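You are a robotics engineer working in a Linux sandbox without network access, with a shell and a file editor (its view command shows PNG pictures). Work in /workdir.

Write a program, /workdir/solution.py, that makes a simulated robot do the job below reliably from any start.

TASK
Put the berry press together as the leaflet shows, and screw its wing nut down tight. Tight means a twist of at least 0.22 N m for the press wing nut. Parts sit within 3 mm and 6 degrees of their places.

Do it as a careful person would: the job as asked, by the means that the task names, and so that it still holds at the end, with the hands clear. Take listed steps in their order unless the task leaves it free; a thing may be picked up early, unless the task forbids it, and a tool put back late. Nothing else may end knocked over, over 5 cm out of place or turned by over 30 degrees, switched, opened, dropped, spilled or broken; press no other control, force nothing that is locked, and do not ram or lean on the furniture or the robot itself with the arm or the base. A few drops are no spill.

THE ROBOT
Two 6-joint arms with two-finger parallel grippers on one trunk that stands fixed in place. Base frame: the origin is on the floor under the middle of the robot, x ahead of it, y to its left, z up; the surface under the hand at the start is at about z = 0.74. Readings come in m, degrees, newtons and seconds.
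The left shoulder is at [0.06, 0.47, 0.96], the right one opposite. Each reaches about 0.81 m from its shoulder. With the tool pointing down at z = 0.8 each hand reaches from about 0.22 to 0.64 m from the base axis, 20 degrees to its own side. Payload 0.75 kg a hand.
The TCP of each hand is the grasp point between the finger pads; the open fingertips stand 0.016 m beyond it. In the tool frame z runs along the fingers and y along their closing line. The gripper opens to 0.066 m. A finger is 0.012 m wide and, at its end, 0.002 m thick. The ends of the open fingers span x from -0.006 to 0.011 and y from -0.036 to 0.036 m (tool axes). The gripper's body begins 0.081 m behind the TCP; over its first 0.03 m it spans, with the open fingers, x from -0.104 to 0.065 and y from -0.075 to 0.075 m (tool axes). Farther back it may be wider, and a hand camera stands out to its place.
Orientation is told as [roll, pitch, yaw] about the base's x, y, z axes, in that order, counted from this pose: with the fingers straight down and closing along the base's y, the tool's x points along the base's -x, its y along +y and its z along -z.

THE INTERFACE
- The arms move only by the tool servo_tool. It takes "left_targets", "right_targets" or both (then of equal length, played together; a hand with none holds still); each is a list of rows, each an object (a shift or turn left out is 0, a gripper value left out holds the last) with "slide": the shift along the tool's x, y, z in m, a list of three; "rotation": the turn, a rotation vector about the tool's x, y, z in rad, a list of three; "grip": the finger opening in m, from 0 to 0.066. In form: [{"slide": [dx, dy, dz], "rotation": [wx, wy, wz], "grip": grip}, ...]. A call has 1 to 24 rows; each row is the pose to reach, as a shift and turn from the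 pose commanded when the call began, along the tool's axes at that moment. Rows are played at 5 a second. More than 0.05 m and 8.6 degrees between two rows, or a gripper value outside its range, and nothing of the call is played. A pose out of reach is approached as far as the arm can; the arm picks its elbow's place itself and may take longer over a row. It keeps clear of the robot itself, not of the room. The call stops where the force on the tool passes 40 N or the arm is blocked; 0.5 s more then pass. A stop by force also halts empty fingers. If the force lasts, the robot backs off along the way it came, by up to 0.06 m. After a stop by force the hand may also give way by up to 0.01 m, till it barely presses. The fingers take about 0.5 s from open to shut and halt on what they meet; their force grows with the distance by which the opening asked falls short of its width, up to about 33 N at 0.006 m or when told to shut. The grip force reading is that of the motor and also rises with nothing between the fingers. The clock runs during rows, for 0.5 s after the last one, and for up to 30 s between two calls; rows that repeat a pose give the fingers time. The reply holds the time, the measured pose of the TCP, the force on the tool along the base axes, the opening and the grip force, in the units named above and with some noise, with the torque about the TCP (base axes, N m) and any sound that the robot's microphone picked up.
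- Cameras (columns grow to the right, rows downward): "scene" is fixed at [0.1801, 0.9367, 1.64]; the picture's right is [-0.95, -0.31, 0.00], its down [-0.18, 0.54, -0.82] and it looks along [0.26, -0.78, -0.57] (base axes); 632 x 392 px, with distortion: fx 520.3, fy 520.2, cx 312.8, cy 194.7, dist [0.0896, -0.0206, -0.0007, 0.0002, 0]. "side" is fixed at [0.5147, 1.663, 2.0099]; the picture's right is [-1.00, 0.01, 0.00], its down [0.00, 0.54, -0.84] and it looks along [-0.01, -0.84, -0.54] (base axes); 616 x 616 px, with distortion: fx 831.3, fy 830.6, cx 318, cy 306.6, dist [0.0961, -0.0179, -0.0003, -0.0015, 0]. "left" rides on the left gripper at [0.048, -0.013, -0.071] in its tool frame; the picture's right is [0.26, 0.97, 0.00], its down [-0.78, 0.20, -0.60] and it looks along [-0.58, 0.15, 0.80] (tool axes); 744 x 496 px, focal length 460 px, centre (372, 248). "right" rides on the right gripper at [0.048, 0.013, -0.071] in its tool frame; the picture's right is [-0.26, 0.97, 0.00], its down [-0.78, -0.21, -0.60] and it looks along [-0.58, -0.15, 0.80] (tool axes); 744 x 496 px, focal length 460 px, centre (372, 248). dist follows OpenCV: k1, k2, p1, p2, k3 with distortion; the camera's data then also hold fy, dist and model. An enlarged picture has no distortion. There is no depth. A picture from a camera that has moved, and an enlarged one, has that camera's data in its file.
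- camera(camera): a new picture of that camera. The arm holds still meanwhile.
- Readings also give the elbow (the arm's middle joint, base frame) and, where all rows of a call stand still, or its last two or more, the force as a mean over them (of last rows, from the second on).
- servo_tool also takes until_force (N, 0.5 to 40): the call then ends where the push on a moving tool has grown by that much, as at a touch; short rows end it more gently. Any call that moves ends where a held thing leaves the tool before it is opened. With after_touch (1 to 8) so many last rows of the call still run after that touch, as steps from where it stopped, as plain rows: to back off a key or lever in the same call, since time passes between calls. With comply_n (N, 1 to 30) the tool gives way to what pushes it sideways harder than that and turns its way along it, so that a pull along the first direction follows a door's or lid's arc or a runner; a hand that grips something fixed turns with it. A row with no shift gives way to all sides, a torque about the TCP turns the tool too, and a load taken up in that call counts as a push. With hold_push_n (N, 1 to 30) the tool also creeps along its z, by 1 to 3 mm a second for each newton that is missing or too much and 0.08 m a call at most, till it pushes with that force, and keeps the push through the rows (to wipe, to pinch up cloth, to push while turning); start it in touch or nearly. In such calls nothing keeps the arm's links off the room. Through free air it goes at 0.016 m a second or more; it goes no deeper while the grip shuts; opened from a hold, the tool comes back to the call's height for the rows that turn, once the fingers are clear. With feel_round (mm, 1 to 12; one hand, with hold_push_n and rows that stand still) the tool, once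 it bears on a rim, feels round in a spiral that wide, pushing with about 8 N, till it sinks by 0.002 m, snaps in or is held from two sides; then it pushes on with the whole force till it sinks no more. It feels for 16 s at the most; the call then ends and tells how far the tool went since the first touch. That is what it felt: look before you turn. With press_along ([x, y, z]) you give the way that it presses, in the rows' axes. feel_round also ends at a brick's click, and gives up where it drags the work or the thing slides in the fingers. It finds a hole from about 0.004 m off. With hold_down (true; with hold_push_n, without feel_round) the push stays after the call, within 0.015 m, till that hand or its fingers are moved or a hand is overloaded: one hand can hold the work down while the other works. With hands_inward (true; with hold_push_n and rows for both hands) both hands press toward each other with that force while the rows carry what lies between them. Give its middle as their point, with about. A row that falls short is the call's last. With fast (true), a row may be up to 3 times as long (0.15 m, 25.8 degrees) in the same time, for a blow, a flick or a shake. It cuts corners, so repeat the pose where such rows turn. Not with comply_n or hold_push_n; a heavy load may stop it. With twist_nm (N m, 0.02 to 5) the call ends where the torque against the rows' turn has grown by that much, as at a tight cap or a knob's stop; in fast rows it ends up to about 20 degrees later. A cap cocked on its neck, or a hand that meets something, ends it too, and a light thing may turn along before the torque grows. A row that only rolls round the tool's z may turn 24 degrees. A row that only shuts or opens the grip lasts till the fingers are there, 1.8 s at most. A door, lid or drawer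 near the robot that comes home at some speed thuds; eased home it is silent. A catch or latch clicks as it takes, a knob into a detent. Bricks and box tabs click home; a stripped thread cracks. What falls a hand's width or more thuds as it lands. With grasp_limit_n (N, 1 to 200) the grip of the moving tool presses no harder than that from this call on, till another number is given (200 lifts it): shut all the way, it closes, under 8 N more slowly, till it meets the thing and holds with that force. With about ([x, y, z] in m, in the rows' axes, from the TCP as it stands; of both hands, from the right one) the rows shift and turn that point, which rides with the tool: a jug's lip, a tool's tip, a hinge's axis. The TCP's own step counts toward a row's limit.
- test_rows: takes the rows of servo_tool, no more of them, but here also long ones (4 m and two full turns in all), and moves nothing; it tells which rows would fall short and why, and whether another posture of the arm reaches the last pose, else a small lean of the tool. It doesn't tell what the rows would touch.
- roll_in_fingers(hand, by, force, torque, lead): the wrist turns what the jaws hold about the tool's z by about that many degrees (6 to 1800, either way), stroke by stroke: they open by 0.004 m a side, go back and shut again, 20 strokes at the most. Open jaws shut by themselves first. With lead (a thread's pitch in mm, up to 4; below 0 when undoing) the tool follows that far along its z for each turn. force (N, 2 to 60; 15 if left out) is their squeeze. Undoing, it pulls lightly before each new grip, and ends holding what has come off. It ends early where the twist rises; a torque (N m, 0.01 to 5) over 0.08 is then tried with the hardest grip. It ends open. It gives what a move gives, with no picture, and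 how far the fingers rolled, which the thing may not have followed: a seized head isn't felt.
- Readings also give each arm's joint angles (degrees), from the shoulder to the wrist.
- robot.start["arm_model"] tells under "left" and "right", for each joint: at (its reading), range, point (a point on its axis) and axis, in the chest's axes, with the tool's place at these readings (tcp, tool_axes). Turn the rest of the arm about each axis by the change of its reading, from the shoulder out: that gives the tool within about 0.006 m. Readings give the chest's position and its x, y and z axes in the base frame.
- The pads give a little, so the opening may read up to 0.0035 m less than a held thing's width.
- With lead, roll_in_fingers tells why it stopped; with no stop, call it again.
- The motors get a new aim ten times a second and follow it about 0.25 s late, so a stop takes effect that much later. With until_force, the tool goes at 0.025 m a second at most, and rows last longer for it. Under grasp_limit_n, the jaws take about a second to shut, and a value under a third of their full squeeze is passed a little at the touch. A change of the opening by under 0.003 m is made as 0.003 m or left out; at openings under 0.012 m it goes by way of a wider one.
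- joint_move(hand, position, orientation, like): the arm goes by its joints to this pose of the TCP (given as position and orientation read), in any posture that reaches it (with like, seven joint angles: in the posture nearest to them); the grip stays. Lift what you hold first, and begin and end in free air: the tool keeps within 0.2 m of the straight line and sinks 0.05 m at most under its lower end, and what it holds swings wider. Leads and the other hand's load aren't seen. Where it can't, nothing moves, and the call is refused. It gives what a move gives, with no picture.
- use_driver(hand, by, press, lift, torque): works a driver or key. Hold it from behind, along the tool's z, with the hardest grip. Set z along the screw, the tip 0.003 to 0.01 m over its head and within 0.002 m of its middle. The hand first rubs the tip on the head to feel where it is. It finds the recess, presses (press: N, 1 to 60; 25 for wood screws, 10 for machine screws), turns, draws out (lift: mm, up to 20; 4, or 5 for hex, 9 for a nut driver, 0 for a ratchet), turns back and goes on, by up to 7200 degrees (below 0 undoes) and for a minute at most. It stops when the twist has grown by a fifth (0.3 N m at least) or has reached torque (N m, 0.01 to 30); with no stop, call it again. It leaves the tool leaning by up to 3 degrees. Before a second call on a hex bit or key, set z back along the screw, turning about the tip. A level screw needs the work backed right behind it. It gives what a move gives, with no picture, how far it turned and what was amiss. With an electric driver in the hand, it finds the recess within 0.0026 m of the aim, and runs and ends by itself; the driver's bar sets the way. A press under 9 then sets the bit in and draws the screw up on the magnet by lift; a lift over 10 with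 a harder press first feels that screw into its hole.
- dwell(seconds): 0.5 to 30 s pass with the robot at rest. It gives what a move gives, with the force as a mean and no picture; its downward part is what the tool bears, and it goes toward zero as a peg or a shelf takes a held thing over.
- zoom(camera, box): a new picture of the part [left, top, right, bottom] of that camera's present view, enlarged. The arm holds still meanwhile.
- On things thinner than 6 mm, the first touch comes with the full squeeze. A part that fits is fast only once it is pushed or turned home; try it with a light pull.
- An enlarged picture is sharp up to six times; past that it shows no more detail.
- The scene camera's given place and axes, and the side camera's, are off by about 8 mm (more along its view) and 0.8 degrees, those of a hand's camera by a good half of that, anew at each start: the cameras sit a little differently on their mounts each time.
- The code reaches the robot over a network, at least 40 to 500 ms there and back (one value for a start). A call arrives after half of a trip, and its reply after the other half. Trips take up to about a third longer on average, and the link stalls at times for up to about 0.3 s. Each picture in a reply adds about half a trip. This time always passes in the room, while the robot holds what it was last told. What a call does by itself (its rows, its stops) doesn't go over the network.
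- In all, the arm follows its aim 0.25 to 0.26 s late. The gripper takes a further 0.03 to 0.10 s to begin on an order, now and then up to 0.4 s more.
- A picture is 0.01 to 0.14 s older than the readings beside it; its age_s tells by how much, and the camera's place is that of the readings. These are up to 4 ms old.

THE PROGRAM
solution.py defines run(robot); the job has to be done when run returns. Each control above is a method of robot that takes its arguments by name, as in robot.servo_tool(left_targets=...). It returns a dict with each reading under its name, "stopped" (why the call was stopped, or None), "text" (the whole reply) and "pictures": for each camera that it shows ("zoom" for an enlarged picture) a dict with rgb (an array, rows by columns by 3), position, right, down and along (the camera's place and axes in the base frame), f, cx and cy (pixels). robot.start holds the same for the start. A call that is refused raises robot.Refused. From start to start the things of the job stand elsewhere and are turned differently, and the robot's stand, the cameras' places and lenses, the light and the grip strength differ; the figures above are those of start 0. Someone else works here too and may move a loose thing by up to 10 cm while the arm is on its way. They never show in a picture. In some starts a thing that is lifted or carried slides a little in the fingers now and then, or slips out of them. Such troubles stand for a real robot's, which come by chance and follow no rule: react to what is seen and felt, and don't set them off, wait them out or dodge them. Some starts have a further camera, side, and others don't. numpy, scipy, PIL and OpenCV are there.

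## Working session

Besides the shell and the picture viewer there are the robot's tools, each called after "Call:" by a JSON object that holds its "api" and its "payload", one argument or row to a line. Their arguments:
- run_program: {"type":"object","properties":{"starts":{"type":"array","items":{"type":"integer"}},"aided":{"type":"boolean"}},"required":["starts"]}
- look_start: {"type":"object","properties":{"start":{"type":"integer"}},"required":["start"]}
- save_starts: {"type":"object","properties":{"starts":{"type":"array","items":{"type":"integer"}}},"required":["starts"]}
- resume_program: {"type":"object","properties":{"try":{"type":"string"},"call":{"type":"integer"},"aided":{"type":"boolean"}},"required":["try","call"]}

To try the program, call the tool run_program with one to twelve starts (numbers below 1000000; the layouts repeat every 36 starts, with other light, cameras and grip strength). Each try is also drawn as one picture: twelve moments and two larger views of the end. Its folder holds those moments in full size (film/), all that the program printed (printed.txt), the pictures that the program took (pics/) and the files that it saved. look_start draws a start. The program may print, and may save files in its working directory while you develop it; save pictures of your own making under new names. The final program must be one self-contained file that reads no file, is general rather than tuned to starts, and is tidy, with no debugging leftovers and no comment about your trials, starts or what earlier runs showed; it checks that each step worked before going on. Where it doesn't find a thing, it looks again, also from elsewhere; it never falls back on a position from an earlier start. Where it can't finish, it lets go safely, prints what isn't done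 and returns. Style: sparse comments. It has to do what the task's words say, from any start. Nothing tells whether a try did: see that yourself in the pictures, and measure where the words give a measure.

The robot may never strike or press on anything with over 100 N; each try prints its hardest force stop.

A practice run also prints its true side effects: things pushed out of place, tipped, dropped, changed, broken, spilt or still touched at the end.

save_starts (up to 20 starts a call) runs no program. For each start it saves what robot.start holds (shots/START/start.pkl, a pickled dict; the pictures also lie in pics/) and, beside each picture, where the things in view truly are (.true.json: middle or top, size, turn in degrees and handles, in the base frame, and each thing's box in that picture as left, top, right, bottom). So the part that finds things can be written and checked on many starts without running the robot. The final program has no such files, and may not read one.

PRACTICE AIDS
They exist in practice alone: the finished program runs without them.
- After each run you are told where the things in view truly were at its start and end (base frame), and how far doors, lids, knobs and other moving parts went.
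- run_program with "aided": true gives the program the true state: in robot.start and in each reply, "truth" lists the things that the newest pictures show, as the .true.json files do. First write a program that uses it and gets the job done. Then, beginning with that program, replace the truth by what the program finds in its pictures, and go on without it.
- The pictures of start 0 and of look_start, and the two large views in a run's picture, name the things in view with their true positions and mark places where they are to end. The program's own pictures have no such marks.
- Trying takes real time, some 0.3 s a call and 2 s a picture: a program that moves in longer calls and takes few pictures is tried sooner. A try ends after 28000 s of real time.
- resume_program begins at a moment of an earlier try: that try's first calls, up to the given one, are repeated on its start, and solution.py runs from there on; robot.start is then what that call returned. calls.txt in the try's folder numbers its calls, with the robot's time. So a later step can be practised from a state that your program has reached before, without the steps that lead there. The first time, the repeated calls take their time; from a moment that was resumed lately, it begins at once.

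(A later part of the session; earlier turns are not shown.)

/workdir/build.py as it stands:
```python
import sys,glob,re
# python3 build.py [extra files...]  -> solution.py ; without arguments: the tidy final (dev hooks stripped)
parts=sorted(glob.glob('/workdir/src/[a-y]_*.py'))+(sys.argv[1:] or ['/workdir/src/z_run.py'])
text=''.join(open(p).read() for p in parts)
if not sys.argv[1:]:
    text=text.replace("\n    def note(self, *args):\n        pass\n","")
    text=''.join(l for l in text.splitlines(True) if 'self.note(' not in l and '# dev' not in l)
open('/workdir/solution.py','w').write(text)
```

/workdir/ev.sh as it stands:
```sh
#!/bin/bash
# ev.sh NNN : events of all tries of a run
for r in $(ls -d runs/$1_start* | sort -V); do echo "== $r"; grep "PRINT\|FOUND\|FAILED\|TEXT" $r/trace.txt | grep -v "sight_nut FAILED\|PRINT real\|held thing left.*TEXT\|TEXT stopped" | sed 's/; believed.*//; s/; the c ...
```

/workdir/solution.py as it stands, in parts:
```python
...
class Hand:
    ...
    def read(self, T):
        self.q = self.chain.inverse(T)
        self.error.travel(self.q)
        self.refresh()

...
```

```bash
cd /workdir; ls runs/038_start223 | head; ls runs/038_start223/pics | wc -l; tail -32 runs/038_start223/calls.txt | cut -c1-260; cat runs/038_start223/printed.txt
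```

```text
calls.txt
film
film.png
pics
printed.txt
solution.py
648
1240 2586.0 s servo_tool
1241 2587.9 s servo_tool
1242 2589.8 s servo_tool
1243 2591.6 s servo_tool
1244 2593.6 s servo_tool
1245 2595.2 s servo_tool
1246 2596.3 s servo_tool
1247 2598.2 s servo_tool
1248 2601.2 s servo_tool
1249 2601.6 s camera
1250 2605.7 s servo_tool
1251 2608.1 s servo_tool
1252 2608.4 s camera
1253 2611.3 s servo_tool
1254 2612.9 s servo_tool
1255 2614.8 s servo_tool
1256 2616.7 s servo_tool
1257 2618.6 s servo_tool
1258 2619.8 s servo_tool
1259 2621.7 s servo_tool
1260 2624.8 s servo_tool
1261 2625.2 s camera
1262 2628.2 s servo_tool
1263 2631.2 s servo_tool
1264 2631.5 s camera
1265 2632.1 s camera
1266 2632.8 s zoom
1267 2639.0 s servo_tool
1268 2644.8 s servo_tool
1269 2646.1 s servo_tool
1270 2651.8 s servo_tool
1271 2655.5 s servo_tool
the stave does not go in
the wing nut does not go in
The press is put together and its wing nut is tight.
```

View /workdir/runs/038_start223/film.png

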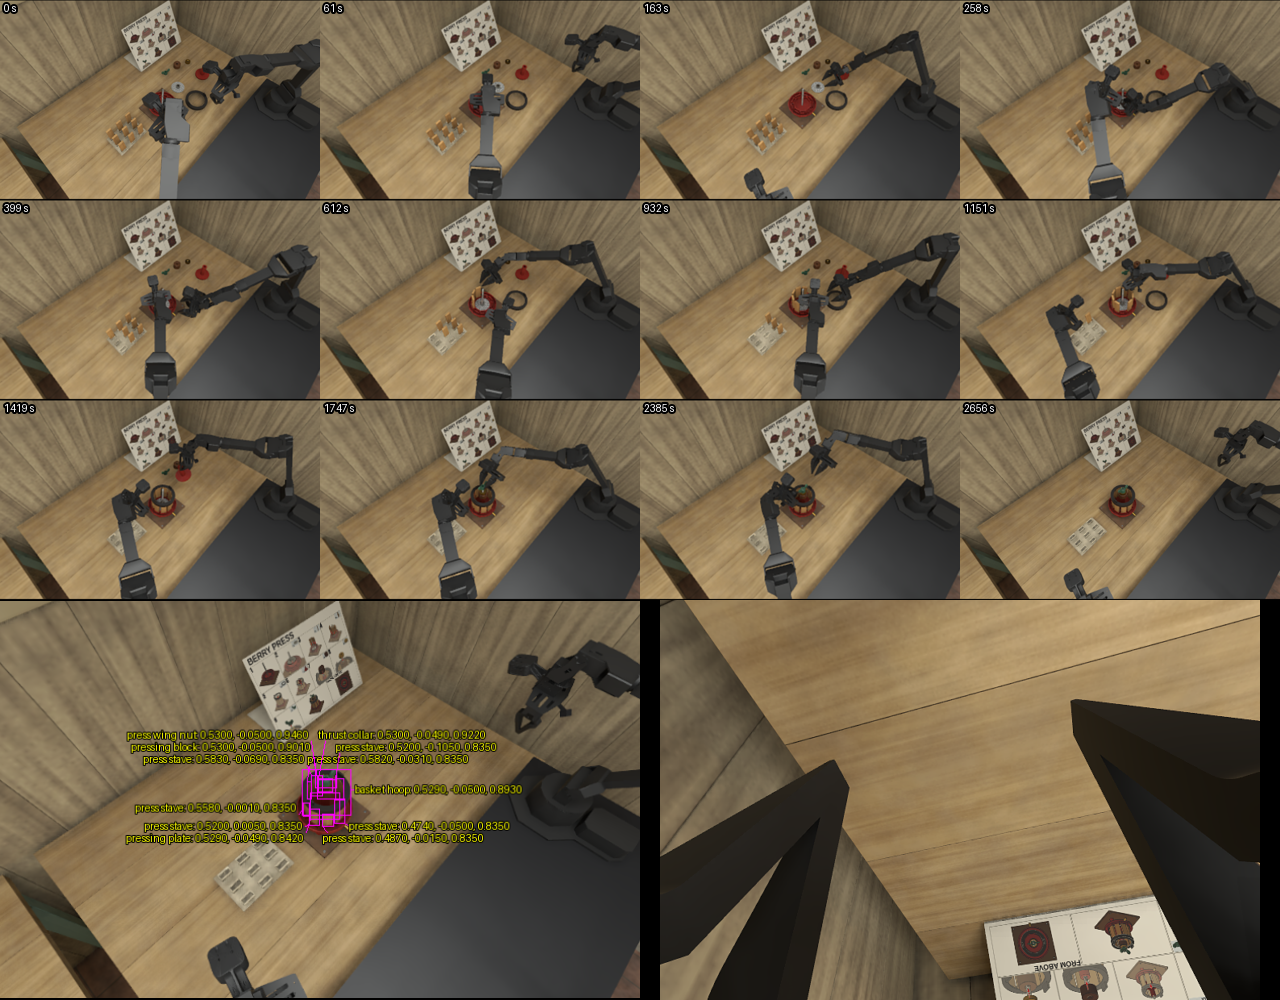

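```bash
cd /workdir; for s in 216 218 219 221 220 222 223 225; do echo "== $s"; grep joint_move runs/038_start$s/calls.txt | tail -n +3 | tr '\n' ';'; echo; done; ls runs/038_start216/pics | head -8; cat runs/038_start216/pics/$(ls runs/038_start216/pics | grep json | sed -n 20p) | head -c 600
```

```text
== 216
697 1278.7 s joint_move;698 1279.5 s joint_move;
== 218
61 183.5 s joint_move;62 184.4 s joint_move;
== 219
664 1151.8 s joint_move;665 1152.7 s joint_move;694 1237.9 s joint_move;695 1238.7 s joint_move;
== 221
70 223.3 s joint_move;71 224.3 s joint_move;841 1662.8 s joint_move;842 1663.8 s joint_move;
== 220
804 1409.3 s joint_move;805 1410.1 s joint_move;841 1501.0 s joint_move;842 1501.8 s joint_move;845 1504.8 s joint_move;846 1505.6 s joint_move;911 1602.5 s joint_move;912 1603.3 s joint_move;
== 222
811 1526.2 s joint_move;812 1527.1 s joint_move;
== 223
309 664.5 s joint_move;310 665.6 s joint_move;880 1775.7 s joint_move;881 1776.8 s joint_move;
== 225
783 1505.2 s joint_move;784 1506.2 s joint_move;
000_left.json
000_left.png
000_right.json
000_right.png
000_scene.json
000_scene.png
000_side.json
000_side.png
{"position": [-0.1919, 1.0037, 1.8874], "right": [-0.773, -0.6344, 0.0], "down": [-0.4202, 0.5121, -0.7491], "along": [0.4752, -0.5791, -0.6624], "f": 1894.5, "cx": -57.8, "cy": 368.5, "age_s": 0.059}
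```

```bash
cd /workdir; python3 build.py exp/trace.py src/z_run.py exp/full.py; python3 -c "
import ast;ast.parse(open('/workdir/solution.py').read())"; df -h /workdir | tail -1; du -sh runs
```

```text
/dev/vda        252G   16G   66G  20% /
14G	runs
```

Call:
{"api": "run_program", "payload": {
  "starts": [228,229,230,231,232,233,234,235,236,237,238,239],
  "aided": true
}}

```text
start 228: the program ran to its end; ended at 2363 s after 1257 calls; force stops 0; side effects: none; picture: runs/039_start228/film.png
truly, at the start (base frame, m): press stave middle [0.502, 0.284, 0.803], turned -90.0 degrees; press stave middle [0.502, 0.22, 0.803], turned -90.0 degrees; press stave middle [0.502, 0.156, 0.803], turned -90.0 degrees; press stave middle [0.55, 0.284, 0.803], turned -90.0 degrees; press stave middle [0.55, 0.22, 0.803], turned -90.0 degrees; press stave middle [0.55, 0.156, 0.803], turned -90.0 degrees; press stave middle [0.598, 0.284, 0.803], turned -90.0 degrees; press stave middle [0.598, 0.22, 0.803], turned -90.0 degrees; press stave middle [0.598, 0.156, 0.803], turned -90.0 degrees; drain grid middle [0.671, -0.239, 0.75], turned -94.0 degrees; basket hoop middle [0.517, -0.258, 0.758], turned -91.0 degrees; pressing plate middle [0.48, -0.444, 0.783], turned -111.0 degrees; pressing block middle [0.593, -0.371, 0.756], turned -89.0 degrees; thrust collar middle [0.588, -0.44, 0.745], turned -103.0 degrees; press wing nut middle [0.704, -0.344, 0.758], turned -114.0 degrees
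truly, at the end (base frame, m): press stave middle [0.582, -0.031, 0.835], turned -70.0 degrees; press stave middle [0.558, -0.098, 0.835], turned -150.0 degrees; press stave middle [0.474, -0.05, 0.835], turned -90.0 degrees; press stave middle [0.558, -0.002, 0.835], turned -30.0 degrees; press stave middle [0.521, 0.005, 0.835], turned 10.0 degrees; press stave middle [0.52, -0.104, 0.835], turned 170.0 degrees; press stave middle [0.583, -0.07, 0.835], turned -110.0 degrees; press stave middle [0.487, -0.086, 0.835], turned -50.0 degrees; press stave middle [0.487, -0.014, 0.835], turned -130.0 degrees; drain grid middle [0.53, -0.05, 0.79], turned -135.0 degrees; basket hoop middle [0.53, -0.05, 0.893], turned -90.0 degrees; pressing plate middle [0.53, -0.049, 0.842], turned -29.0 degrees; pressing block middle [0.531, -0.05, 0.901], turned -64.0 degrees; thrust collar middle [0.53, -0.051, 0.922], turned -73.0 degrees; press wing nut middle [0.53, -0.05, 0.946], turned -117.0 degrees
the pressing block is not where it was
DONE xyz [ -0.1  -0.  188.1] yaw 63.1 tilt 0.2 TRUE [  0.   0. 206.] yaw -117.0 tilt 0; believed [  0.   -0.  205.6]
real 2235 s, robot 2363 s, calls 1257

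start 229: the program ran to its end; ended at 2380 s after 1238 calls; force stops 0; side effects: none; picture: runs/039_start229/film.png
truly, at the start (base frame, m): press stave middle [0.502, 0.284, 0.803], turned -90.0 degrees; press stave middle [0.502, 0.22, 0.803], turned -90.0 degrees; press stave middle [0.502, 0.156, 0.803], turned -90.0 degrees; press stave middle [0.55, 0.284, 0.803], turned -90.0 degrees; press stave middle [0.55, 0.22, 0.803], turned -90.0 degrees; press stave middle [0.55, 0.156, 0.803], turned -90.0 degrees; press stave middle [0.598, 0.284, 0.803], turned -90.0 degrees; press stave middle [0.598, 0.22, 0.803], turned -90.0 degrees; press stave middle [0.598, 0.156, 0.803], turned -90.0 degrees; drain grid middle [0.653, -0.232, 0.75], turned -82.0 degrees; basket hoop middle [0.44, -0.269, 0.758], turned -94.0 degrees; pressing plate middle [0.452, -0.456, 0.783], turned -94.0 degrees; pressing block middle [0.603, -0.336, 0.756], turned -75.0 degrees; thrust collar middle [0.579, -0.432, 0.745], turned -101.0 degrees; press wing nut middle [0.692, -0.381, 0.758], turned -90.0 degrees
truly, at the end (base frame, m): press stave middle [0.582, -0.031, 0.835], turned -70.0 degrees; press stave middle [0.558, -0.099, 0.835], turned -150.0 degrees; press stave middle [0.474, -0.05, 0.835], turned -90.0 degrees; press stave middle [0.558, -0.001, 0.835], turned -30.0 degrees; press stave middle [0.52, 0.005, 0.835], turned 10.0 degrees; press stave middle [0.52, -0.105, 0.835], turned 170.0 degrees; press stave middle [0.582, -0.069, 0.835], turned -110.0 degrees; press stave middle [0.487, -0.086, 0.835], turned -50.0 degrees; press stave middle [0.487, -0.014, 0.835], turned -130.0 degrees; drain grid middle [0.53, -0.05, 0.79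], turned -64.0 degrees; basket hoop middle [0.53, -0.05, 0.893], turned 90.0 degrees; pressing plate middle [0.53, -0.049, 0.842], turned -170.0 degrees; pressing block middle [0.53, -0.05, 0.901], turned 15.0 degrees; thrust collar middle [0.53, -0.049, 0.922], turned -137.0 degrees; press wing nut middle [0.53, -0.05, 0.946], turned -104.0 degrees
the thrust collar is not where it was
DONE xyz [ -0.1   0.1 188.1] yaw 75.9 tilt 0.4 TRUE [  0.   0. 206.] yaw -104.0 tilt 0; believed [  0.    0.1 205.6]
real 2187 s, robot 2380 s, calls 1238

start 230: the program ran to its end; ended at 2207 s after 1233 calls; force stops 0; side effects: none; picture: runs/039_start230/film.png
truly, at the start (base frame, m): press stave middle [0.502, 0.284, 0.803], turned -90.0 degrees; press stave middle [0.502, 0.22, 0.803], turned -90.0 degrees; press stave middle [0.502, 0.156, 0.803], turned -90.0 degrees; press stave middle [0.55, 0.284, 0.803], turned -90.0 degrees; press stave middle [0.55, 0.22, 0.803], turned -90.0 degrees; press stave middle [0.55, 0.156, 0.803], turned -90.0 degrees; press stave middle [0.598, 0.284, 0.803], turned -90.0 degrees; press stave middle [0.598, 0.22, 0.803], turned -90.0 degrees; press stave middle [0.598, 0.156, 0.803], turned -90.0 degrees; drain grid middle [0.589, -0.256, 0.75], turned -85.0 degrees; basket hoop middle [0.446, -0.265, 0.758], turned -95.0 degrees; pressing plate middle [0.449, -0.461, 0.783], turned -114.0 degrees; pressing block middle [0.587, -0.368, 0.756], turned -58.0 degrees; thrust collar middle [0.686, -0.454, 0.745], turned -56.0 degrees; press wing nut middle [0.709, -0.324, 0.758], turned -95.0 degrees
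truly, at the end (base frame, m): press stave middle [0.583, -0.031, 0.835], turned -69.0 degrees; press stave middle [0.558, -0.098, 0.835], turned -150.0 degrees; press stave middle [0.475, -0.05, 0.835], turned -90.0 degrees; press stave middle [0.558, -0.003, 0.835], turned -30.0 degrees; press stave middle [0.52, 0.005, 0.835], turned 11.0 degrees; press stave middle [0.521, -0.105, 0.835], turned 170.0 degrees; press stave middle [0.582, -0.069, 0.835], turned -110.0 degrees; press stave middle [0.488, -0.085, 0.835], turned -50.0 degrees; press stave middle [0.488, -0.015, 0.835], turned -129.0 degrees; drain grid middle [0.53, -0.05, 0.79], turned -44.0 degrees; basket hoop middle [0.532, -0.05, 0.893], turned 90.0 degrees; pressing plate middle [0.53, -0.049, 0.842], turned 178.0 degrees; pressing block middle [0.53, -0.05, 0.901], turned 43.0 degrees; thrust collar middle [0.531, -0.049, 0.922], turned -86.0 degrees; press wing nut middle [0.53, -0.05, 0.946], turned -121.0 degrees
DONE xyz [ -0.1  -0.  188.1] yaw 58.6 tilt 0.4 TRUE [  0.   0. 206.] yaw -121.0 tilt 0; believed [ -0.   -0.  205.5]
real 2077 s, robot 2207 s, calls 1233

start 231: the program ran to its end; ended at 2303 s after 1232 calls; force stops 0; side effects: none; picture: runs/039_start231/film.png
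truly, at the start (base frame, m): press stave middle [0.502, 0.284, 0.803], turned -90.0 degrees; press stave middle [0.502, 0.22, 0.803], turned -90.0 degrees; press stave middle [0.502, 0.156, 0.803], turned -90.0 degrees; press stave middle [0.55, 0.284, 0.803], turned -90.0 degrees; press stave middle [0.55, 0.22, 0.803], turned -90.0 degrees; press stave middle [0.55, 0.156, 0.803], turned -90.0 degrees; press stave middle [0.598, 0.284, 0.803], turned -90.0 degrees; press stave middle [0.598, 0.22, 0.803], turned -90.0 degrees; press stave middle [0.598, 0.156, 0.803], turned -90.0 degrees; drain grid middle [0.666, -0.252, 0.75], turned -92.0 degrees; basket hoop middle [0.501, -0.275, 0.758], turned -71.0 degrees; pressing plate middle [0.42, -0.44, 0.783], turned -104.0 degrees; pressing block middle [0.575, -0.412, 0.756], turned -61.0 degrees; thrust collar middle [0.614, -0.49, 0.745], turned -79.0 degrees; press wing nut middle [0.712, -0.369, 0.758], turned -107.0 degrees
truly, at the end (base frame, m): press stave middle [0.582, -0.031, 0.835], turned -70.0 degrees; press stave middle [0.558, -0.099, 0.835], turned -149.0 degrees; press stave middle [0.474, -0.05, 0.835], turned -90.0 degrees; press stave middle [0.558, -0.002, 0.835], turned -30.0 degrees; press stave middle [0.521, 0.005, 0.835], turned 10.0 degrees; press stave middle [0.52, -0.105, 0.835], turned 170.0 degrees; press stave middle [0.582, -0.069, 0.835], turned -110.0 degrees; press stave middle [0.487, -0.086, 0.835], turned -50.0 degrees; press stave middle [0.487, -0.014, 0.835], turned -130.0 degrees; drain grid middle [0.53, -0.05, 0.79], turned 0.0 degrees; basket hoop middle [0.53, -0.05, 0.893], turned -90.0 degrees; pressing plate middle [0.529, -0.05, 0.842], turned -13.0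 degrees; pressing block middle [0.529, -0.05, 0.901], turned -61.0 degrees; thrust collar middle [0.53, -0.05, 0.922], turned -109.0 degrees; press wing nut middle [0.53, -0.05, 0.946], turned -116.0 degrees
the drain grid is not where it was
DONE xyz [ -0.1  -0.  188.1] yaw 63.6 tilt 0.3 TRUE [  0.   0. 206.] yaw -116.0 tilt 0; believed [ -0.   -0.1 205.6]
real 2231 s, robot 2303 s, calls 1232

start 232: the program ran to its end; ended at 2147 s after 1207 calls; force stops 0; side effects: none; picture: runs/039_start232/film.png
truly, at the start (base frame, m): press stave middle [0.502, 0.284, 0.803], turned -90.0 degrees; press stave middle [0.502, 0.22, 0.803], turned -90.0 degrees; press stave middle [0.502, 0.156, 0.803], turned -90.0 degrees; press stave middle [0.55, 0.284, 0.803], turned -90.0 degrees; press stave middle [0.55, 0.22, 0.803], turned -90.0 degrees; press stave middle [0.55, 0.156, 0.803], turned -90.0 degrees; press stave middle [0.598, 0.284, 0.803], turned -90.0 degrees; press stave middle [0.598, 0.22, 0.803], turned -90.0 degrees; press stave middle [0.598, 0.156, 0.803], turned -90.0 degrees; drain grid middle [0.622, -0.251, 0.75], turned -109.0 degrees; basket hoop middle [0.461, -0.268, 0.758], turned -106.0 degrees; pressing plate middle [0.465, -0.436, 0.783], turned -123.0 degrees; pressing block middle [0.574, -0.404, 0.756], turned -96.0 degrees; thrust collar middle [0.659, -0.425, 0.745], turned -93.0 degrees; press wing nut middle [0.711, -0.35, 0.758], turned -87.0 degrees
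truly, at the end (base frame, m): press stave middle [0.582, -0.03, 0.835], turned -70.0 degrees; press stave middle [0.557, -0.098, 0.835], turned -150.0 degrees; press stave middle [0.474, -0.05, 0.835], turned -91.0 degrees; press stave middle [0.558, -0.001, 0.835], turned -30.0 degrees; press stave middle [0.52, 0.005, 0.835], turned 10.0 degrees; press stave middle [0.521, -0.105, 0.835], turned 170.0 degrees; press stave middle [0.583, -0.069, 0.835], turned -109.0 degrees; press stave middle [0.487, -0.086, 0.835], turned -50.0 degrees; press stave middle [0.487, -0.014, 0.835], turned -129.0 degrees; drain grid middle [0.53, -0.05, 0.79], turned -150.0 degrees; basket hoop middle [0.53, -0.048, 0.893], turned -90.0 degrees; pressing plate middle [0.53, -0.049, 0.842], turned -42.0 degrees; pressing block middle [0.53, -0.05, 0.901], turned -96.0 degrees; thrust collar middle [0.531, -0.049, 0.922], turned -63.0 degrees; press wing nut middle [0.53, -0.05, 0.946], turned -121.0 degrees
DONE xyz [ -0.1   0.  188.1] yaw 58.8 tilt 0.5 TRUE [  0.   0. 206.] yaw -121.0 tilt 0; believed [  0.   -0.  205.6]
real 1984 s, robot 2147 s, calls 1207

start 233: the program ran to its end; ended at 2051 s after 1197 calls; force stops 0; side effects: none; picture: runs/039_start233/film.png
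truly, at the start (base frame, m): press stave middle [0.502, 0.284, 0.803], turned -90.0 degrees; press stave middle [0.502, 0.22, 0.803], turned -90.0 degrees; press stave middle [0.502, 0.156, 0.803], turned -90.0 degrees; press stave middle [0.55, 0.284, 0.803], turned -90.0 degrees; press stave middle [0.55, 0.22, 0.803], turned -90.0 degrees; press stave middle [0.55, 0.156, 0.803], turned -90.0 degrees; press stave middle [0.598, 0.284, 0.803], turned -90.0 degrees; press stave middle [0.598, 0.22, 0.803], turned -90.0 degrees; press stave middle [0.598, 0.156, 0.803], turned -90.0 degrees; drain grid middle [0.668, -0.253, 0.75], turned -87.0 degrees; basket hoop middle [0.483, -0.279, 0.758], turned -57.0 degrees; pressing plate middle [0.516, -0.444, 0.783], turned -101.0 degrees; pressing block middle [0.63, -0.366, 0.756], turned -89.0 degrees; thrust collar middle [0.64, -0.449, 0.745], turned -115.0 degrees; press wing nut middle [0.71, -0.35, 0.758], turned -91.0 degrees
truly, at the end (base frame, m): press stave middle [0.582, -0.031, 0.835], turned -70.0 degrees; press stave middle [0.558, -0.099, 0.835], turned -150.0 degrees; press stave middle [0.474, -0.05, 0.835], turned -90.0 degrees; press stave middle [0.558, -0.001, 0.835], turned -30.0 degrees; press stave middle [0.52, 0.005, 0.835], turned 10.0 degrees; press stave middle [0.521, -0.105, 0.835], turned 170.0 degrees; press stave middle [0.582, -0.069, 0.835], turned -109.0 degrees; press stave middle [0.487, -0.085, 0.835], turned -50.0 degrees; press stave middle [0.487, -0.014, 0.835], turned -130.0 degrees; drain grid middle [0.53, -0.05, 0.79], turned -60.0 degrees; basket hoop middle [0.53, -0.05, 0.893], turned -90.0 degrees; pressing plate middle [0.531, -0.049, 0.842], turned -170.0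 degrees; pressing block middle [0.53, -0.051, 0.901], turned -78.0 degrees; thrust collar middle [0.53, -0.051, 0.922], turned 5.0 degrees; press wing nut middle [0.53, -0.05, 0.949], turned -19.0 degrees
out of the right arm's reach
out of the right arm's reach
out of the right arm's reach
out of the right arm's reach
out of the right arm's reach
out of the right arm's reach
out of the right arm's reach
out of the right arm's reach
out of the right arm's reach
out of the right arm's reach
out of the right arm's reach
out of the right arm's reach
out of the right arm's reach
out of the right arm's reach
out of the right arm's reach
out of the right arm's reach
out of the right arm's reach
out of the right arm's reach
out of the right arm's reach
out of the right arm's reach
out of the right arm's reach
out of the right arm's reach
out of the right arm's reach
out of the right arm's reach
out of the right arm's reach
out of the right arm's reach
out of the right arm's reach
out of the right arm's reach
out of the right arm's reach
out of the right arm's reach
out of the right arm's reach
out of the right arm's reach
out of the right arm's reach
out of the right arm's reach
out of the right arm's reach
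out of the right arm's reach
out of the right arm's reach
out of the right arm's reach
out of the right arm's reach
out of the right arm's reach
out of the right arm's reach
out of the right arm's reach
out of the right arm's reach
out of the right arm's reach
out of the right arm's reach
out of the right arm's reach
out of the right arm's reach
Gave up, as the wing nut does not come down tight. Not done: screwing the wing nut tight.
out of the right arm's reach
real 1886 s, robot 2051 s, calls 1197

start 234: the program ran to its end; ended at 2365 s after 1299 calls; force stops 0; side effects: none; picture: runs/039_start234/film.png
truly, at the start (base frame, m): press stave middle [0.502, 0.284, 0.803], turned -90.0 degrees; press stave middle [0.502, 0.22, 0.803], turned -90.0 degrees; press stave middle [0.502, 0.156, 0.803], turned -90.0 degrees; press stave middle [0.55, 0.284, 0.803], turned -90.0 degrees; press stave middle [0.55, 0.22, 0.803], turned -90.0 degrees; press stave middle [0.55, 0.156, 0.803], turned -90.0 degrees; press stave middle [0.598, 0.284, 0.803], turned -90.0 degrees; press stave middle [0.598, 0.22, 0.803], turned -90.0 degrees; press stave middle [0.598, 0.156, 0.803], turned -90.0 degrees; drain grid middle [0.644, -0.212, 0.75], turned -79.0 degrees; basket hoop middle [0.493, -0.257, 0.758], turned -89.0 degrees; pressing plate middle [0.436, -0.434, 0.783], turned -59.0 degrees; pressing block middle [0.674, -0.348, 0.756], turned -93.0 degrees; thrust collar middle [0.565, -0.453, 0.745], turned -98.0 degrees; press wing nut middle [0.629, -0.445, 0.758], turned -114.0 degrees
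truly, at the end (base frame, m): press stave middle [0.582, -0.031, 0.835], turned -70.0 degrees; press stave middle [0.558, -0.099, 0.835], turned -150.0 degrees; press stave middle [0.474, -0.05, 0.835], turned -91.0 degrees; press stave middle [0.558, -0.002, 0.835], turned -30.0 degrees; press stave middle [0.52, 0.005, 0.835], turned 10.0 degrees; press stave middle [0.521, -0.105, 0.835], turned 170.0 degrees; press stave middle [0.582, -0.069, 0.835], turned -110.0 degrees; press stave middle [0.487, -0.086, 0.835], turned -51.0 degrees; press stave middle [0.487, -0.014, 0.835], turned -130.0 degrees; drain grid middle [0.53, -0.05, 0.79], turned -122.0 degrees; basket hoop middle [0.531, -0.05, 0.893], turned -91.0 degrees; pressing plate middle [0.53, -0.049, 0.842], turned -135.0 degrees; pressing block middle [0.53, -0.05, 0.901], turned -24.0 degrees; thrust collar middle [0.53, -0.049, 0.922], turned -54.0 degrees; press wing nut middle [0.53, -0.05, 0.946], turned 70.0 degrees
the right arm was stopped: stopped in row 9 (right hand): the held thing left the tool; the commanded pose is now the measured one
the right arm was stopped: stopped in row 8 (right hand): the held thing left the tool; the commanded pose is now the measured one
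DONE xyz [ -0.    0.1 188. ] yaw 69.8 tilt 0.4 TRUE [  0.   0. 206.] yaw 70.0 tilt 0; believed [  0.1   0.1 205.4]
real 2145 s, robot 2365 s, calls 1299

start 235: the program ran to its end; ended at 2220 s after 1206 calls; force stops 0; side effects: none; picture: runs/039_start235/film.png
truly, at the start (base frame, m): press stave middle [0.502, 0.284, 0.803], turned -90.0 degrees; press stave middle [0.502, 0.22, 0.803], turned -90.0 degrees; press stave middle [0.502, 0.156, 0.803], turned -90.0 degrees; press stave middle [0.55, 0.284, 0.803], turned -90.0 degrees; press stave middle [0.55, 0.22, 0.803], turned -90.0 degrees; press stave middle [0.55, 0.156, 0.803], turned -90.0 degrees; press stave middle [0.598, 0.284, 0.803], turned -90.0 degrees; press stave middle [0.598, 0.22, 0.803], turned -90.0 degrees; press stave middle [0.598, 0.156, 0.803], turned -90.0 degrees; drain grid middle [0.673, -0.246, 0.75], turned -100.0 degrees; basket hoop middle [0.411, -0.241, 0.758], turned -111.0 degrees; pressing plate middle [0.389, -0.429, 0.783], turned -68.0 degrees; pressing block middle [0.55, -0.289, 0.756], turned -83.0 degrees; thrust collar middle [0.532, -0.433, 0.745], turned -80.0 degrees; press wing nut middle [0.624, -0.435, 0.758], turned -52.0 degrees
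truly, at the end (base frame, m): press stave middle [0.583, -0.031, 0.835], turned -69.0 degrees; press stave middle [0.558, -0.099, 0.835], turned -150.0 degrees; press stave middle [0.474, -0.05, 0.835], turned -90.0 degrees; press stave middle [0.558, -0.001, 0.835], turned -30.0 degrees; press stave middle [0.52, 0.005, 0.835], turned 10.0 degrees; press stave middle [0.52, -0.105, 0.835], turned 171.0 degrees; press stave middle [0.583, -0.069, 0.835], turned -109.0 degrees; press stave middle [0.487, -0.086, 0.835], turned -50.0 degrees; press stave middle [0.487, -0.014, 0.835], turned -130.0 degrees; drain grid middle [0.53, -0.05, 0.79], turned -64.0 degrees; basket hoop middle [0.53, -0.05, 0.893], turned 90.0 degrees; pressing plate middle [0.53, -0.049, 0.842], turned -131.0 degrees; pressing block middle [0.531, -0.05, 0.901], turned -93.0 degrees; thrust collar middle [0.53, -0.049, 0.922], turned -132.0 degrees; press wing nut middle [0.53, -0.05, 0.946], turned 61.0 degrees
DONE xyz [ -0.1   0.  188.1] yaw 61.3 tilt 0.4 TRUE [  0.   0. 206.] yaw 61.0 tilt 0; believed [  0.1   0.  205.5]
real 2034 s, robot 2220 s, calls 1206

start 236: the program ran to its end; ended at 1837 s after 1110 calls; force stops 0; side effects: none; picture: runs/039_start236/film.png
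truly, at the start (base frame, m): press stave middle [0.502, 0.284, 0.803], turned -90.0 degrees; press stave middle [0.502, 0.22, 0.803], turned -90.0 degrees; press stave middle [0.502, 0.156, 0.803], turned -90.0 degrees; press stave middle [0.55, 0.284, 0.803], turned -90.0 degrees; press stave middle [0.55, 0.22, 0.803], turned -90.0 degrees; press stave middle [0.55, 0.156, 0.803], turned -90.0 degrees; press stave middle [0.598, 0.284, 0.803], turned -90.0 degrees; press stave middle [0.598, 0.22, 0.803], turned -90.0 degrees; press stave middle [0.598, 0.156, 0.803], turned -90.0 degrees; drain grid middle [0.644, -0.248, 0.75], turned -75.0 degrees; basket hoop middle [0.482, -0.252, 0.758], turned -96.0 degrees; pressing plate middle [0.517, -0.412, 0.783], turned -80.0 degrees; pressing block middle [0.628, -0.381, 0.756], turned -83.0 degrees; thrust collar middle [0.614, -0.449, 0.745], turned -88.0 degrees; press wing nut middle [0.721, -0.363, 0.758], turned -78.0 degrees
truly, at the end (base frame, m): press stave middle [0.582, -0.031, 0.835], turned -70.0 degrees; press stave middle [0.557, -0.098, 0.835], turned -150.0 degrees; press stave middle [0.474, -0.05, 0.835], turned -91.0 degrees; press stave middle [0.558, -0.001, 0.835], turned -30.0 degrees; press stave middle [0.52, 0.006, 0.835], turned 10.0 degrees; press stave middle [0.52, -0.105, 0.835], turned 170.0 degrees; press stave middle [0.583, -0.069, 0.835], turned -110.0 degrees; press stave middle [0.487, -0.086, 0.835], turned -50.0 degrees; press stave middle [0.487, -0.014, 0.835], turned -130.0 degrees; drain grid middle [0.53, -0.05, 0.79], turned -120.0 degrees; basket hoop middle [0.53, -0.05, 0.893], turned -90.0 degrees; pressing plate middle [0.529, -0.049, 0.842], turned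 -136.0 degrees; pressing block middle [0.53, -0.05, 0.901], turned 6.0 degrees; thrust collar middle [0.53, -0.05, 0.922], turned -38.0 degrees; press wing nut middle [0.53, -0.05, 0.953], turned 159.0 degrees
out of the right arm's reach
out of the right arm's reach
out of the right arm's reach
out of the right arm's reach
out of the right arm's reach
out of the right arm's reach
out of the right arm's reach
out of the right arm's reach
out of the right arm's reach
out of the right arm's reach
out of the right arm's reach
out of the right arm's reach
out of the right arm's reach
out of the right arm's reach
out of the right arm's reach
out of the right arm's reach
out of the right arm's reach
out of the right arm's reach
out of the right arm's reach
out of the right arm's reach
out of the right arm's reach
out of the right arm's reach
out of the right arm's reach
out of the right arm's reach
out of the right arm's reach
out of the right arm's reach
out of the right arm's reach
out of the right arm's reach
out of the right arm's reach
out of the right arm's reach
out of the right arm's reach
out of the right arm's reach
out of the right arm's reach
out of the right arm's reach
out of the right arm's reach
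out of the right arm's reach
out of the right arm's reach
out of the right arm's reach
out of the right arm's reach
out of the right arm's reach
out of the right arm's reach
out of the right arm's reach
out of the right arm's reach
out of the right arm's reach
out of the right arm's reach
out of the right arm's reach
out of the right arm's reach
out of the right arm's reach
out of the right arm's reach
out of the right arm's reach
out of the right arm's reach
out of the right arm's reach
out of the right arm's reach
out of the right arm's reach
out of the right arm's reach
Gave up, as the wing nut does not come down tight. Not done: screwing the wing nut tight.
out of the right arm's reach
real 1747 s, robot 1837 s, calls 1110

start 237: the program ran to its end; ended at 2989 s after 1329 calls; force stops 0; side effects: none; picture: runs/039_start237/film.png
truly, at the start (base frame, m): press stave middle [0.502, 0.284, 0.803], turned -90.0 degrees; press stave middle [0.502, 0.22, 0.803], turned -90.0 degrees; press stave middle [0.502, 0.156, 0.803], turned -90.0 degrees; press stave middle [0.55, 0.284, 0.803], turned -90.0 degrees; press stave middle [0.55, 0.22, 0.803], turned -90.0 degrees; press stave middle [0.55, 0.156, 0.803], turned -90.0 degrees; press stave middle [0.598, 0.284, 0.803], turned -90.0 degrees; press stave middle [0.598, 0.22, 0.803], turned -90.0 degrees; press stave middle [0.598, 0.156, 0.803], turned -90.0 degrees; drain grid middle [0.603, -0.225, 0.75], turned -99.0 degrees; basket hoop middle [0.458, -0.264, 0.758], turned -84.0 degrees; pressing plate middle [0.458, -0.413, 0.783], turned -77.0 degrees; pressing block middle [0.609, -0.363, 0.756], turned -97.0 degrees; thrust collar middle [0.649, -0.447, 0.745], turned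 -60.0 degrees; press wing nut middle [0.704, -0.341, 0.758], turned -103.0 degrees
truly, at the end (base frame, m): press stave middle [0.582, -0.03, 0.835], turned -69.0 degrees; press stave middle [0.558, -0.099, 0.835], turned -150.0 degrees; press stave middle [0.474, -0.05, 0.835], turned -89.0 degrees; press stave middle [0.558, -0.002, 0.835], turned -30.0 degrees; press stave middle [0.52, 0.005, 0.835], turned 10.0 degrees; press stave middle [0.52, -0.105, 0.835], turned 170.0 degrees; press stave middle [0.582, -0.069, 0.835], turned -110.0 degrees; press stave middle [0.487, -0.086, 0.835], turned -49.0 degrees; press stave middle [0.487, -0.014, 0.835], turned -130.0 degrees; drain grid middle [0.53, -0.05, 0.79], turned -157.0 degrees; basket hoop middle [0.53, -0.051, 0.893], turned 90.0 degrees; pressing plate middle [0.53, -0.049, 0.842], turned -146.0 degrees; pressing block middle [0.531, -0.05, 0.901], turned -86.0 degrees; thrust collar middle [0.53, -0.049, 0.922], turned -93.0 degrees; press wing nut middle [0.53, -0.05, 0.946], turned -113.0 degrees
the basket hoop is not where it was
the right arm was stopped: stopped in row 10 (right hand): the held thing left the tool; the commanded pose is now the measured one
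the right arm was stopped: stopped in row 11 (right hand): the held thing left the tool; the commanded pose is now the measured one
DONE xyz [ -0.1   0.1 188.1] yaw 66.9 tilt 0.4 TRUE [  0.   0. 206.] yaw -113.0 tilt 0; believed [  0.    0.  205.6]
real 2590 s, robot 2989 s, calls 1329

start 238: the program ran to its end; ended at 2529 s after 1282 calls; force stops 0; side effects: none; picture: runs/039_start238/film.png
truly, at the start (base frame, m): press stave middle [0.502, 0.284, 0.803], turned -90.0 degrees; press stave middle [0.502, 0.22, 0.803], turned -90.0 degrees; press stave middle [0.502, 0.156, 0.803], turned -90.0 degrees; press stave middle [0.55, 0.284, 0.803], turned -90.0 degrees; press stave middle [0.55, 0.22, 0.803], turned -90.0 degrees; press stave middle [0.55, 0.156, 0.803], turned -90.0 degrees; press stave middle [0.598, 0.284, 0.803], turned -90.0 degrees; press stave middle [0.598, 0.22, 0.803], turned -90.0 degrees; press stave middle [0.598, 0.156, 0.803], turned -90.0 degrees; drain grid middle [0.548, -0.261, 0.75], turned -98.0 degrees; basket hoop middle [0.409, -0.248, 0.758], turned -94.0 degrees; pressing plate middle [0.42, -0.44, 0.783], turned -62.0 degrees; pressing block middle [0.682, -0.269, 0.756], turned -110.0 degrees; thrust collar middle [0.614, -0.458, 0.745], turned -72.0 degrees; press wing nut middle [0.716, -0.369, 0.758], turned -81.0 degrees
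truly, at the end (base frame, m): press stave middle [0.582, -0.031, 0.835], turned -69.0 degrees; press stave middle [0.558, -0.098, 0.835], turned -150.0 degrees; press stave middle [0.474, -0.05, 0.835], turned -91.0 degrees; press stave middle [0.558, -0.001, 0.835], turned -31.0 degrees; press stave middle [0.52, 0.005, 0.835], turned 10.0 degrees; press stave middle [0.521, -0.105, 0.835], turned 170.0 degrees; press stave middle [0.582, -0.069, 0.835], turned -110.0 degrees; press stave middle [0.487, -0.085, 0.835], turned -50.0 degrees; press stave middle [0.488, -0.014, 0.835], turned -130.0 degrees; drain grid middle [0.53, -0.05, 0.79], turned -109.0 degrees; basket hoop middle [0.529, -0.051, 0.893], turned 90.0 degrees; pressing plate middle [0.529, -0.05, 0.842], turned -136.0 degrees; pressing block middle [0.53, -0.049, 0.901], turned -72.0 degrees; thrust collar middle [0.53, -0.05, 0.922], turned -33.0 degrees; press wing nut middle [0.53, -0.05, 0.946], turned 70.0 degrees
DONE xyz [ -0.1   0.  188.1] yaw 69.7 tilt 0.3 TRUE [  0.   0. 206.] yaw 70.0 tilt 0; believed [ -0.    0.  205.5]
real 2475 s, robot 2529 s, calls 1282

start 239: the program ran to its end; ended at 2552 s after 1241 calls; force stops 0; side effects: none; picture: runs/039_start239/film.png
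truly, at the start (base frame, m): press stave middle [0.502, 0.284, 0.803], turned -90.0 degrees; press stave middle [0.502, 0.22, 0.803], turned -90.0 degrees; press stave middle [0.502, 0.156, 0.803], turned -90.0 degrees; press stave middle [0.55, 0.284, 0.803], turned -90.0 degrees; press stave middle [0.55, 0.22, 0.803], turned -90.0 degrees; press stave middle [0.55, 0.156, 0.803], turned -90.0 degrees; press stave middle [0.598, 0.284, 0.803], turned -90.0 degrees; press stave middle [0.598, 0.22, 0.803], turned -90.0 degrees; press stave middle [0.598, 0.156, 0.803], turned -90.0 degrees; drain grid middle [0.678, -0.266, 0.75], turned -89.0 degrees; basket hoop middle [0.413, -0.288, 0.758], turned -97.0 degrees; pressing plate middle [0.403, -0.446, 0.783], turned -116.0 degrees; pressing block middle [0.565, -0.389, 0.756], turned -53.0 degrees; thrust collar middle [0.576, -0.48, 0.745], turned -71.0 degrees; press wing nut middle [0.652, -0.441, 0.758], turned -59.0 degrees
truly, at the end (base frame, m): press stave middle [0.583, -0.031, 0.835], turned -69.0 degrees; press stave middle [0.558, -0.099, 0.835], turned -150.0 degrees; press stave middle [0.474, -0.05, 0.835], turned -89.0 degrees; press stave middle [0.558, -0.002, 0.835], turned -30.0 degrees; press stave middle [0.52, 0.005, 0.835], turned 10.0 degrees; press stave middle [0.521, -0.105, 0.835], turned 170.0 degrees; press stave middle [0.582, -0.069, 0.835], turned -110.0 degrees; press stave middle [0.487, -0.085, 0.835], turned -50.0 degrees; press stave middle [0.487, -0.014, 0.835], turned -130.0 degrees; drain grid middle [0.529, -0.05, 0.79], turned -64.0 degrees; basket hoop middle [0.531, -0.049, 0.893], turned 90.0 degrees; pressing plate middle [0.529, -0.049, 0.842], turned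 -26.0 degrees; pressing block middle [0.53, -0.049, 0.901], turned -42.0 degrees; thrust collar middle [0.53, -0.051, 0.922], turned 48.0 degrees; press wing nut middle [0.53, -0.05, 0.946], turned 71.0 degrees
DONE xyz [ -0.   -0.  188.1] yaw 71.1 tilt 0.2 TRUE [  0.   0. 206.] yaw 71.0 tilt 0; believed [  0.   -0.  205.6]
real 2264 s, robot 2552 s, calls 1241
```

```bash
cd /workdir; for s in 233 236; do echo == $s; grep -n -m1 -B12 -A6 "out of the right" runs/039_start$s/trace.txt | grep -v "see#" | cut -c1-200; done; ./ev.sh 039 | grep -v "out of the right" | cut -c1-150
```

```text
== 233
311-[1020 1824s] STROKE r t40 a105 pried 0.1 Mz -0.08 .  192.4] yaw -18.8 tilt 0.0 TRUE [  0.   0. 210.] yaw 161.0 ti
312-[1022 1826s] grip right 17 -> 17.4 0.1 q [ 56.  60.  28. -39.  79.  80.]
315-[1035 1853s] grip left 0 -> 5.4 25.2 q [-58.  53.  50.  50.  40. -69.]
316-[1037 1858s] STROKE l t55 a75 pried 0.1 Mz 0.02 .  192.1] yaw -92.8 tilt 0.0 TRUE [  0.   0. 210.] yaw 86.0 til
317-[1039 1860s] grip left 17 -> 17.4 0.0 q [-34.  67.  23. -53.  65.  71.]
320-[1046 1873s] grip right 0 -> 5.4 25.5 q [ 32.  50.  46.  32.  63. -61.]
321-[1049 1880s] STROKE r t35 a105 pried 0.1 Mz -0.09 .  191.6] yaw 161.4 tilt 0.0 TRUE [  0.   0. 209.] yaw -19.0 ti
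322-[1051 1882s] grip right 17 -> 17.4 0.1 q [ 54.  64.  19. -33.  84.  75.]
323:[1051 1882s] PRINT out of the right arm's reach
324-[1054 1886s] grip right 17 -> 17.4 0.1 q [ 54.  64.  18. -33.  85.  75.]
325-[1054 1886s] PRINT out of the right arm's reach
326-[1057 1888s] grip right 17 -> 17.4 0.1 q [ 54.  64.  16. -33.  86.  74.]
327-[1057 1888s] PRINT out of the right arm's reach
328-[1060 1892s] grip right 17 -> 17.4 0.0 q [ 54.  64.  17. -33.  86.  74.]
329-[1060 1892s] PRINT out of the right arm's reach
== 236
272-[908 1583s] STROKE r t50 a110 pried 0.0 Mz 0.09 .  195.8] yaw -21.7 tilt 0.0 TRUE [  0.   0. 213.] yaw -21.0 ti
273-[910 1585s] grip right 17 -> 17.3 0.1 q [ 59.  64.  26. -53.  83.  78.]
276-[923 1612s] grip left 0 -> 5.3 22.3 q [-57.  53.  46.  39.  43. -52.]
277-[925 1617s] STROKE l t50 a70 pried 0.0 Mz -0.06 .  195.3] yaw -91.3 tilt 0.0 TRUE [  0.   0. 213.] yaw -91.0 ti
278-[927 1620s] grip left 17 -> 17.3 0.0 q [-36.  66.  22. -44.  64.  67.]
281-[935 1633s] grip right 0 -> 5.4 21.4 q [ 31.  54.  40.  33.  71. -72.]
282-[938 1641s] STROKE r t40 a110 pried 0.0 Mz -0.21 .  194.9] yaw 158.9 tilt 0.0 TRUE [  0.   0. 213.] yaw 159.0 ti
283-[940 1643s] grip right 17 -> 17.3 0.1 q [ 57.  67.  15. -42.  88.  70.]
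284:[940 1643s] PRINT out of the right arm's reach
285-[943 1646s] grip right 17 -> 17.3 0.1 q [ 57.  67.  15. -42.  88.  70.]
286-[943 1646s] PRINT out of the right arm's reach
287-[946 1649s] grip right 17 -> 17.3 0.0 q [ 57.  67.  15. -42.  88.  70.]
288-[946 1649s] PRINT out of the right arm's reach
289-[949 1652s] grip right 17 -> 17.3 0.1 q [ 57.  67.  15. -42.  88.  70.]
290-[949 1652s] PRINT out of the right arm's reach
== runs/039_start228
[714 1269s] see#115 check_place FAILED >   0.4s
[716 1269s] see#116 check_place FAILED >   0.8s
[716 1269s] PRINT the pressing block is not where it was
[732 1318s] see#120 still FAILED >   0.1s
[735 1330s] FOUND pressing block xyz [ 124.4 -350.3   -0.3] yaw -0.7 tilt 0.1 TRUE [ 124. -350.   16.] yaw -93.0 tilt 0
[1252 2339s] PRINT DONE xyz [ -0.1  -0.  188.1] yaw 63.1 tilt 0.2 TRUE [  0.   0. 206.] yaw -117.0 tilt 0
start yaw -9.4 [1243 2327s] STROKE r t40 a105 pried 11.1 Mz -0.35 .  187.9] yaw 71.2 
== runs/039_start229
[754 1382s] see#121 check_place FAILED >   0.3s
[756 1382s] see#122 check_place FAILED >   0.7s
[756 1382s] PRINT the thrust collar is not where it was
[764 1406s] see#124 still FAILED >   0.1s
[766 1412s] see#125 still FAILED >   0.3s
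[771 1429s] see#126 still FAILED >   0.1s
[774 1442s] FOUND thrust collar xyz [  64.5 -441.    -0.2] yaw 0.1 tilt 0.5 TRUE [  64. -442.    5.] yaw -107.0 tilt 0
[1233 2356s] PRINT DONE xyz [ -0.1   0.1 188.1] yaw 75.9 tilt 0.4 TRUE [  0.   0. 206.] yaw -104.0 tilt 0
start yaw 0.9 [1224 2345s] STROKE r t40 a110 pried 11.0 Mz -0.20  188.] yaw 74.5 til
== runs/039_start230
[1228 2184s] PRINT DONE xyz [ -0.1  -0.  188.1] yaw 58.6 tilt 0.4 TRUE [  0.   0. 206.] yaw -121.0 tilt 0
start yaw -9.4 [1219 2174s] STROKE r t45 a110 pried 9.1 Mz -0.40 .  187.9] yaw 64.7 t
== runs/039_start231
[61 212s] see#21 check_place FAILED >   0.2s
[63 212s] see#22 check_place FAILED >   1.8s
[63 212s] PRINT the drain grid is not where it was
[80 259s] see#26 still FAILED >   0.1s
[83 272s] FOUND drain grid xyz [ 108.9 -168.3    0.1] yaw -0.5 tilt 0.2 TRUE [ 109. -167.   10.] yaw -93.0 tilt 0
[1227 2280s] PRINT DONE xyz [ -0.1  -0.  188.1] yaw 63.6 tilt 0.3 TRUE [  0.   0. 206.] yaw -116.0 tilt 0
start yaw -9.5 [1218 2270s] STROKE r t45 a110 pried 11.2 Mz -0.24 .  187.9] yaw 70.6 
== runs/039_start232
[1202 2124s] PRINT DONE xyz [ -0.1   0.  188.1] yaw 58.8 tilt 0.5 TRUE [  0.   0. 206.] yaw -121.0 tilt 0
start yaw -9.6 [1193 2114s] STROKE r t45 a110 pried 9.1 Mz -0.46  188.] yaw 65.3 tilt
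== runs/039_start233
[1189 2021s] PRINT Gave up, as the wing nut does not come down tight. Not done: screwing the wing nut tight.
start yaw -9.1 [1049 1880s] STROKE r t35 a105 pried 0.1 Mz -0.09 .  191.6] yaw 161.4 
== runs/039_start234
[783 1307s] PRINT the right arm was stopped: stopped in row 9 (right hand): the held thing left the tool
[797 1341s] see#125 still FAILED >   0.0s
[803 1366s] FOUND thrust collar xyz [  36.2 -404.7    0.2] yaw 40.2 tilt 0.3 TRUE [  36. -403.    5.] yaw -94.0 tilt 0
[862 1467s] PRINT the right arm was stopped: stopped in row 8 (right hand): the held thing left the tool
[886 1534s] FOUND wing nut xyz [  91.6 -329.     0.2] yaw 105.1 tilt 0.2 TRUE [  92. -328.   18.] yaw -75.0 tilt 0
[1294 2342s] PRINT DONE xyz [ -0.    0.1 188. ] yaw 69.8 tilt 0.4 TRUE [  0.   0. 206.] yaw 70.0 tilt 0
start yaw 0.4 [1285 2332s] STROKE r t40 a110 pried 6.6 Mz -0.56  188.] yaw 75.7 tilt
== runs/039_start235
[1201 2198s] PRINT DONE xyz [ -0.1   0.  188.1] yaw 61.3 tilt 0.4 TRUE [  0.   0. 206.] yaw 61.0 tilt 0
start yaw -9.6 [1192 2187s] STROKE r t45 a115 pried 8.8 Mz -0.36  188.] yaw 67.7 tilt
== runs/039_start236
[1102 1806s] PRINT Gave up, as the wing nut does not come down tight. Not done: screwing the wing nut tight.
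start yaw 0.7 [938 1641s] STROKE r t40 a110 pried 0.0 Mz -0.21 .  194.9] yaw 158.9 t
== runs/039_start237
[641 1378s] see#104 check_place FAILED >   0.3s
[643 1378s] see#105 check_place FAILED >   1.3s
[643 1378s] PRINT the basket hoop is not where it was
[658 1426s] FOUND basket hoop xyz [-162.8 -179.7    0.8] yaw 96.3 tilt 0.2 TRUE [-162. -179.   18.] yaw -84.0 tilt 0
[709 1556s] PRINT the right arm was stopped: stopped in row 10 (right hand): the held thing left the tool
[721 1587s] see#121 still FAILED >   0.0s
[723 1593s] see#122 still FAILED >   0.1s
[729 1617s] FOUND pressing plate xyz [ -70.5 -361.3   -0.3] yaw 79.7 tilt 0.1 TRUE [ -70. -361.   43.] yaw -76.0 tilt 0
[744 1654s] PRINT the right arm was stopped: stopped in row 11 (right hand): the held thing left the tool
[754 1674s] see#129 still FAILED >   0.0s
[762 1705s] FOUND pressing plate xyz [ -59.  -340.7   -0.2] yaw -0.3 tilt 0.1 TRUE [ -59. -340.   43.] yaw -78.0 tilt 0
[1324 2964s] PRINT DONE xyz [ -0.1   0.1 188.1] yaw 66.9 tilt 0.4 TRUE [  0.   0. 206.] yaw -113.0 tilt 0
start yaw 0.5 [1315 2951s] STROKE r t45 a115 pried 10.3 Mz -0.29  188.] yaw 73.9 til
== runs/039_start238
[1277 2505s] PRINT DONE xyz [ -0.1   0.  188.1] yaw 69.7 tilt 0.3 TRUE [  0.   0. 206.] yaw 70.0 tilt 0
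start yaw 0.7 [1268 2492s] STROKE r t50 a110 pried 11.7 Mz -0.13  188.] yaw 74.9 til
== runs/039_start239
[1236 2528s] PRINT DONE xyz [ -0.   -0.  188.1] yaw 71.1 tilt 0.2 TRUE [  0.   0. 206.] yaw 71.0 tilt 0
start yaw 0.4 [1227 2516s] STROKE r t45 a110 pried 11.2 Mz -0.31  188.] yaw 74.1 til
```

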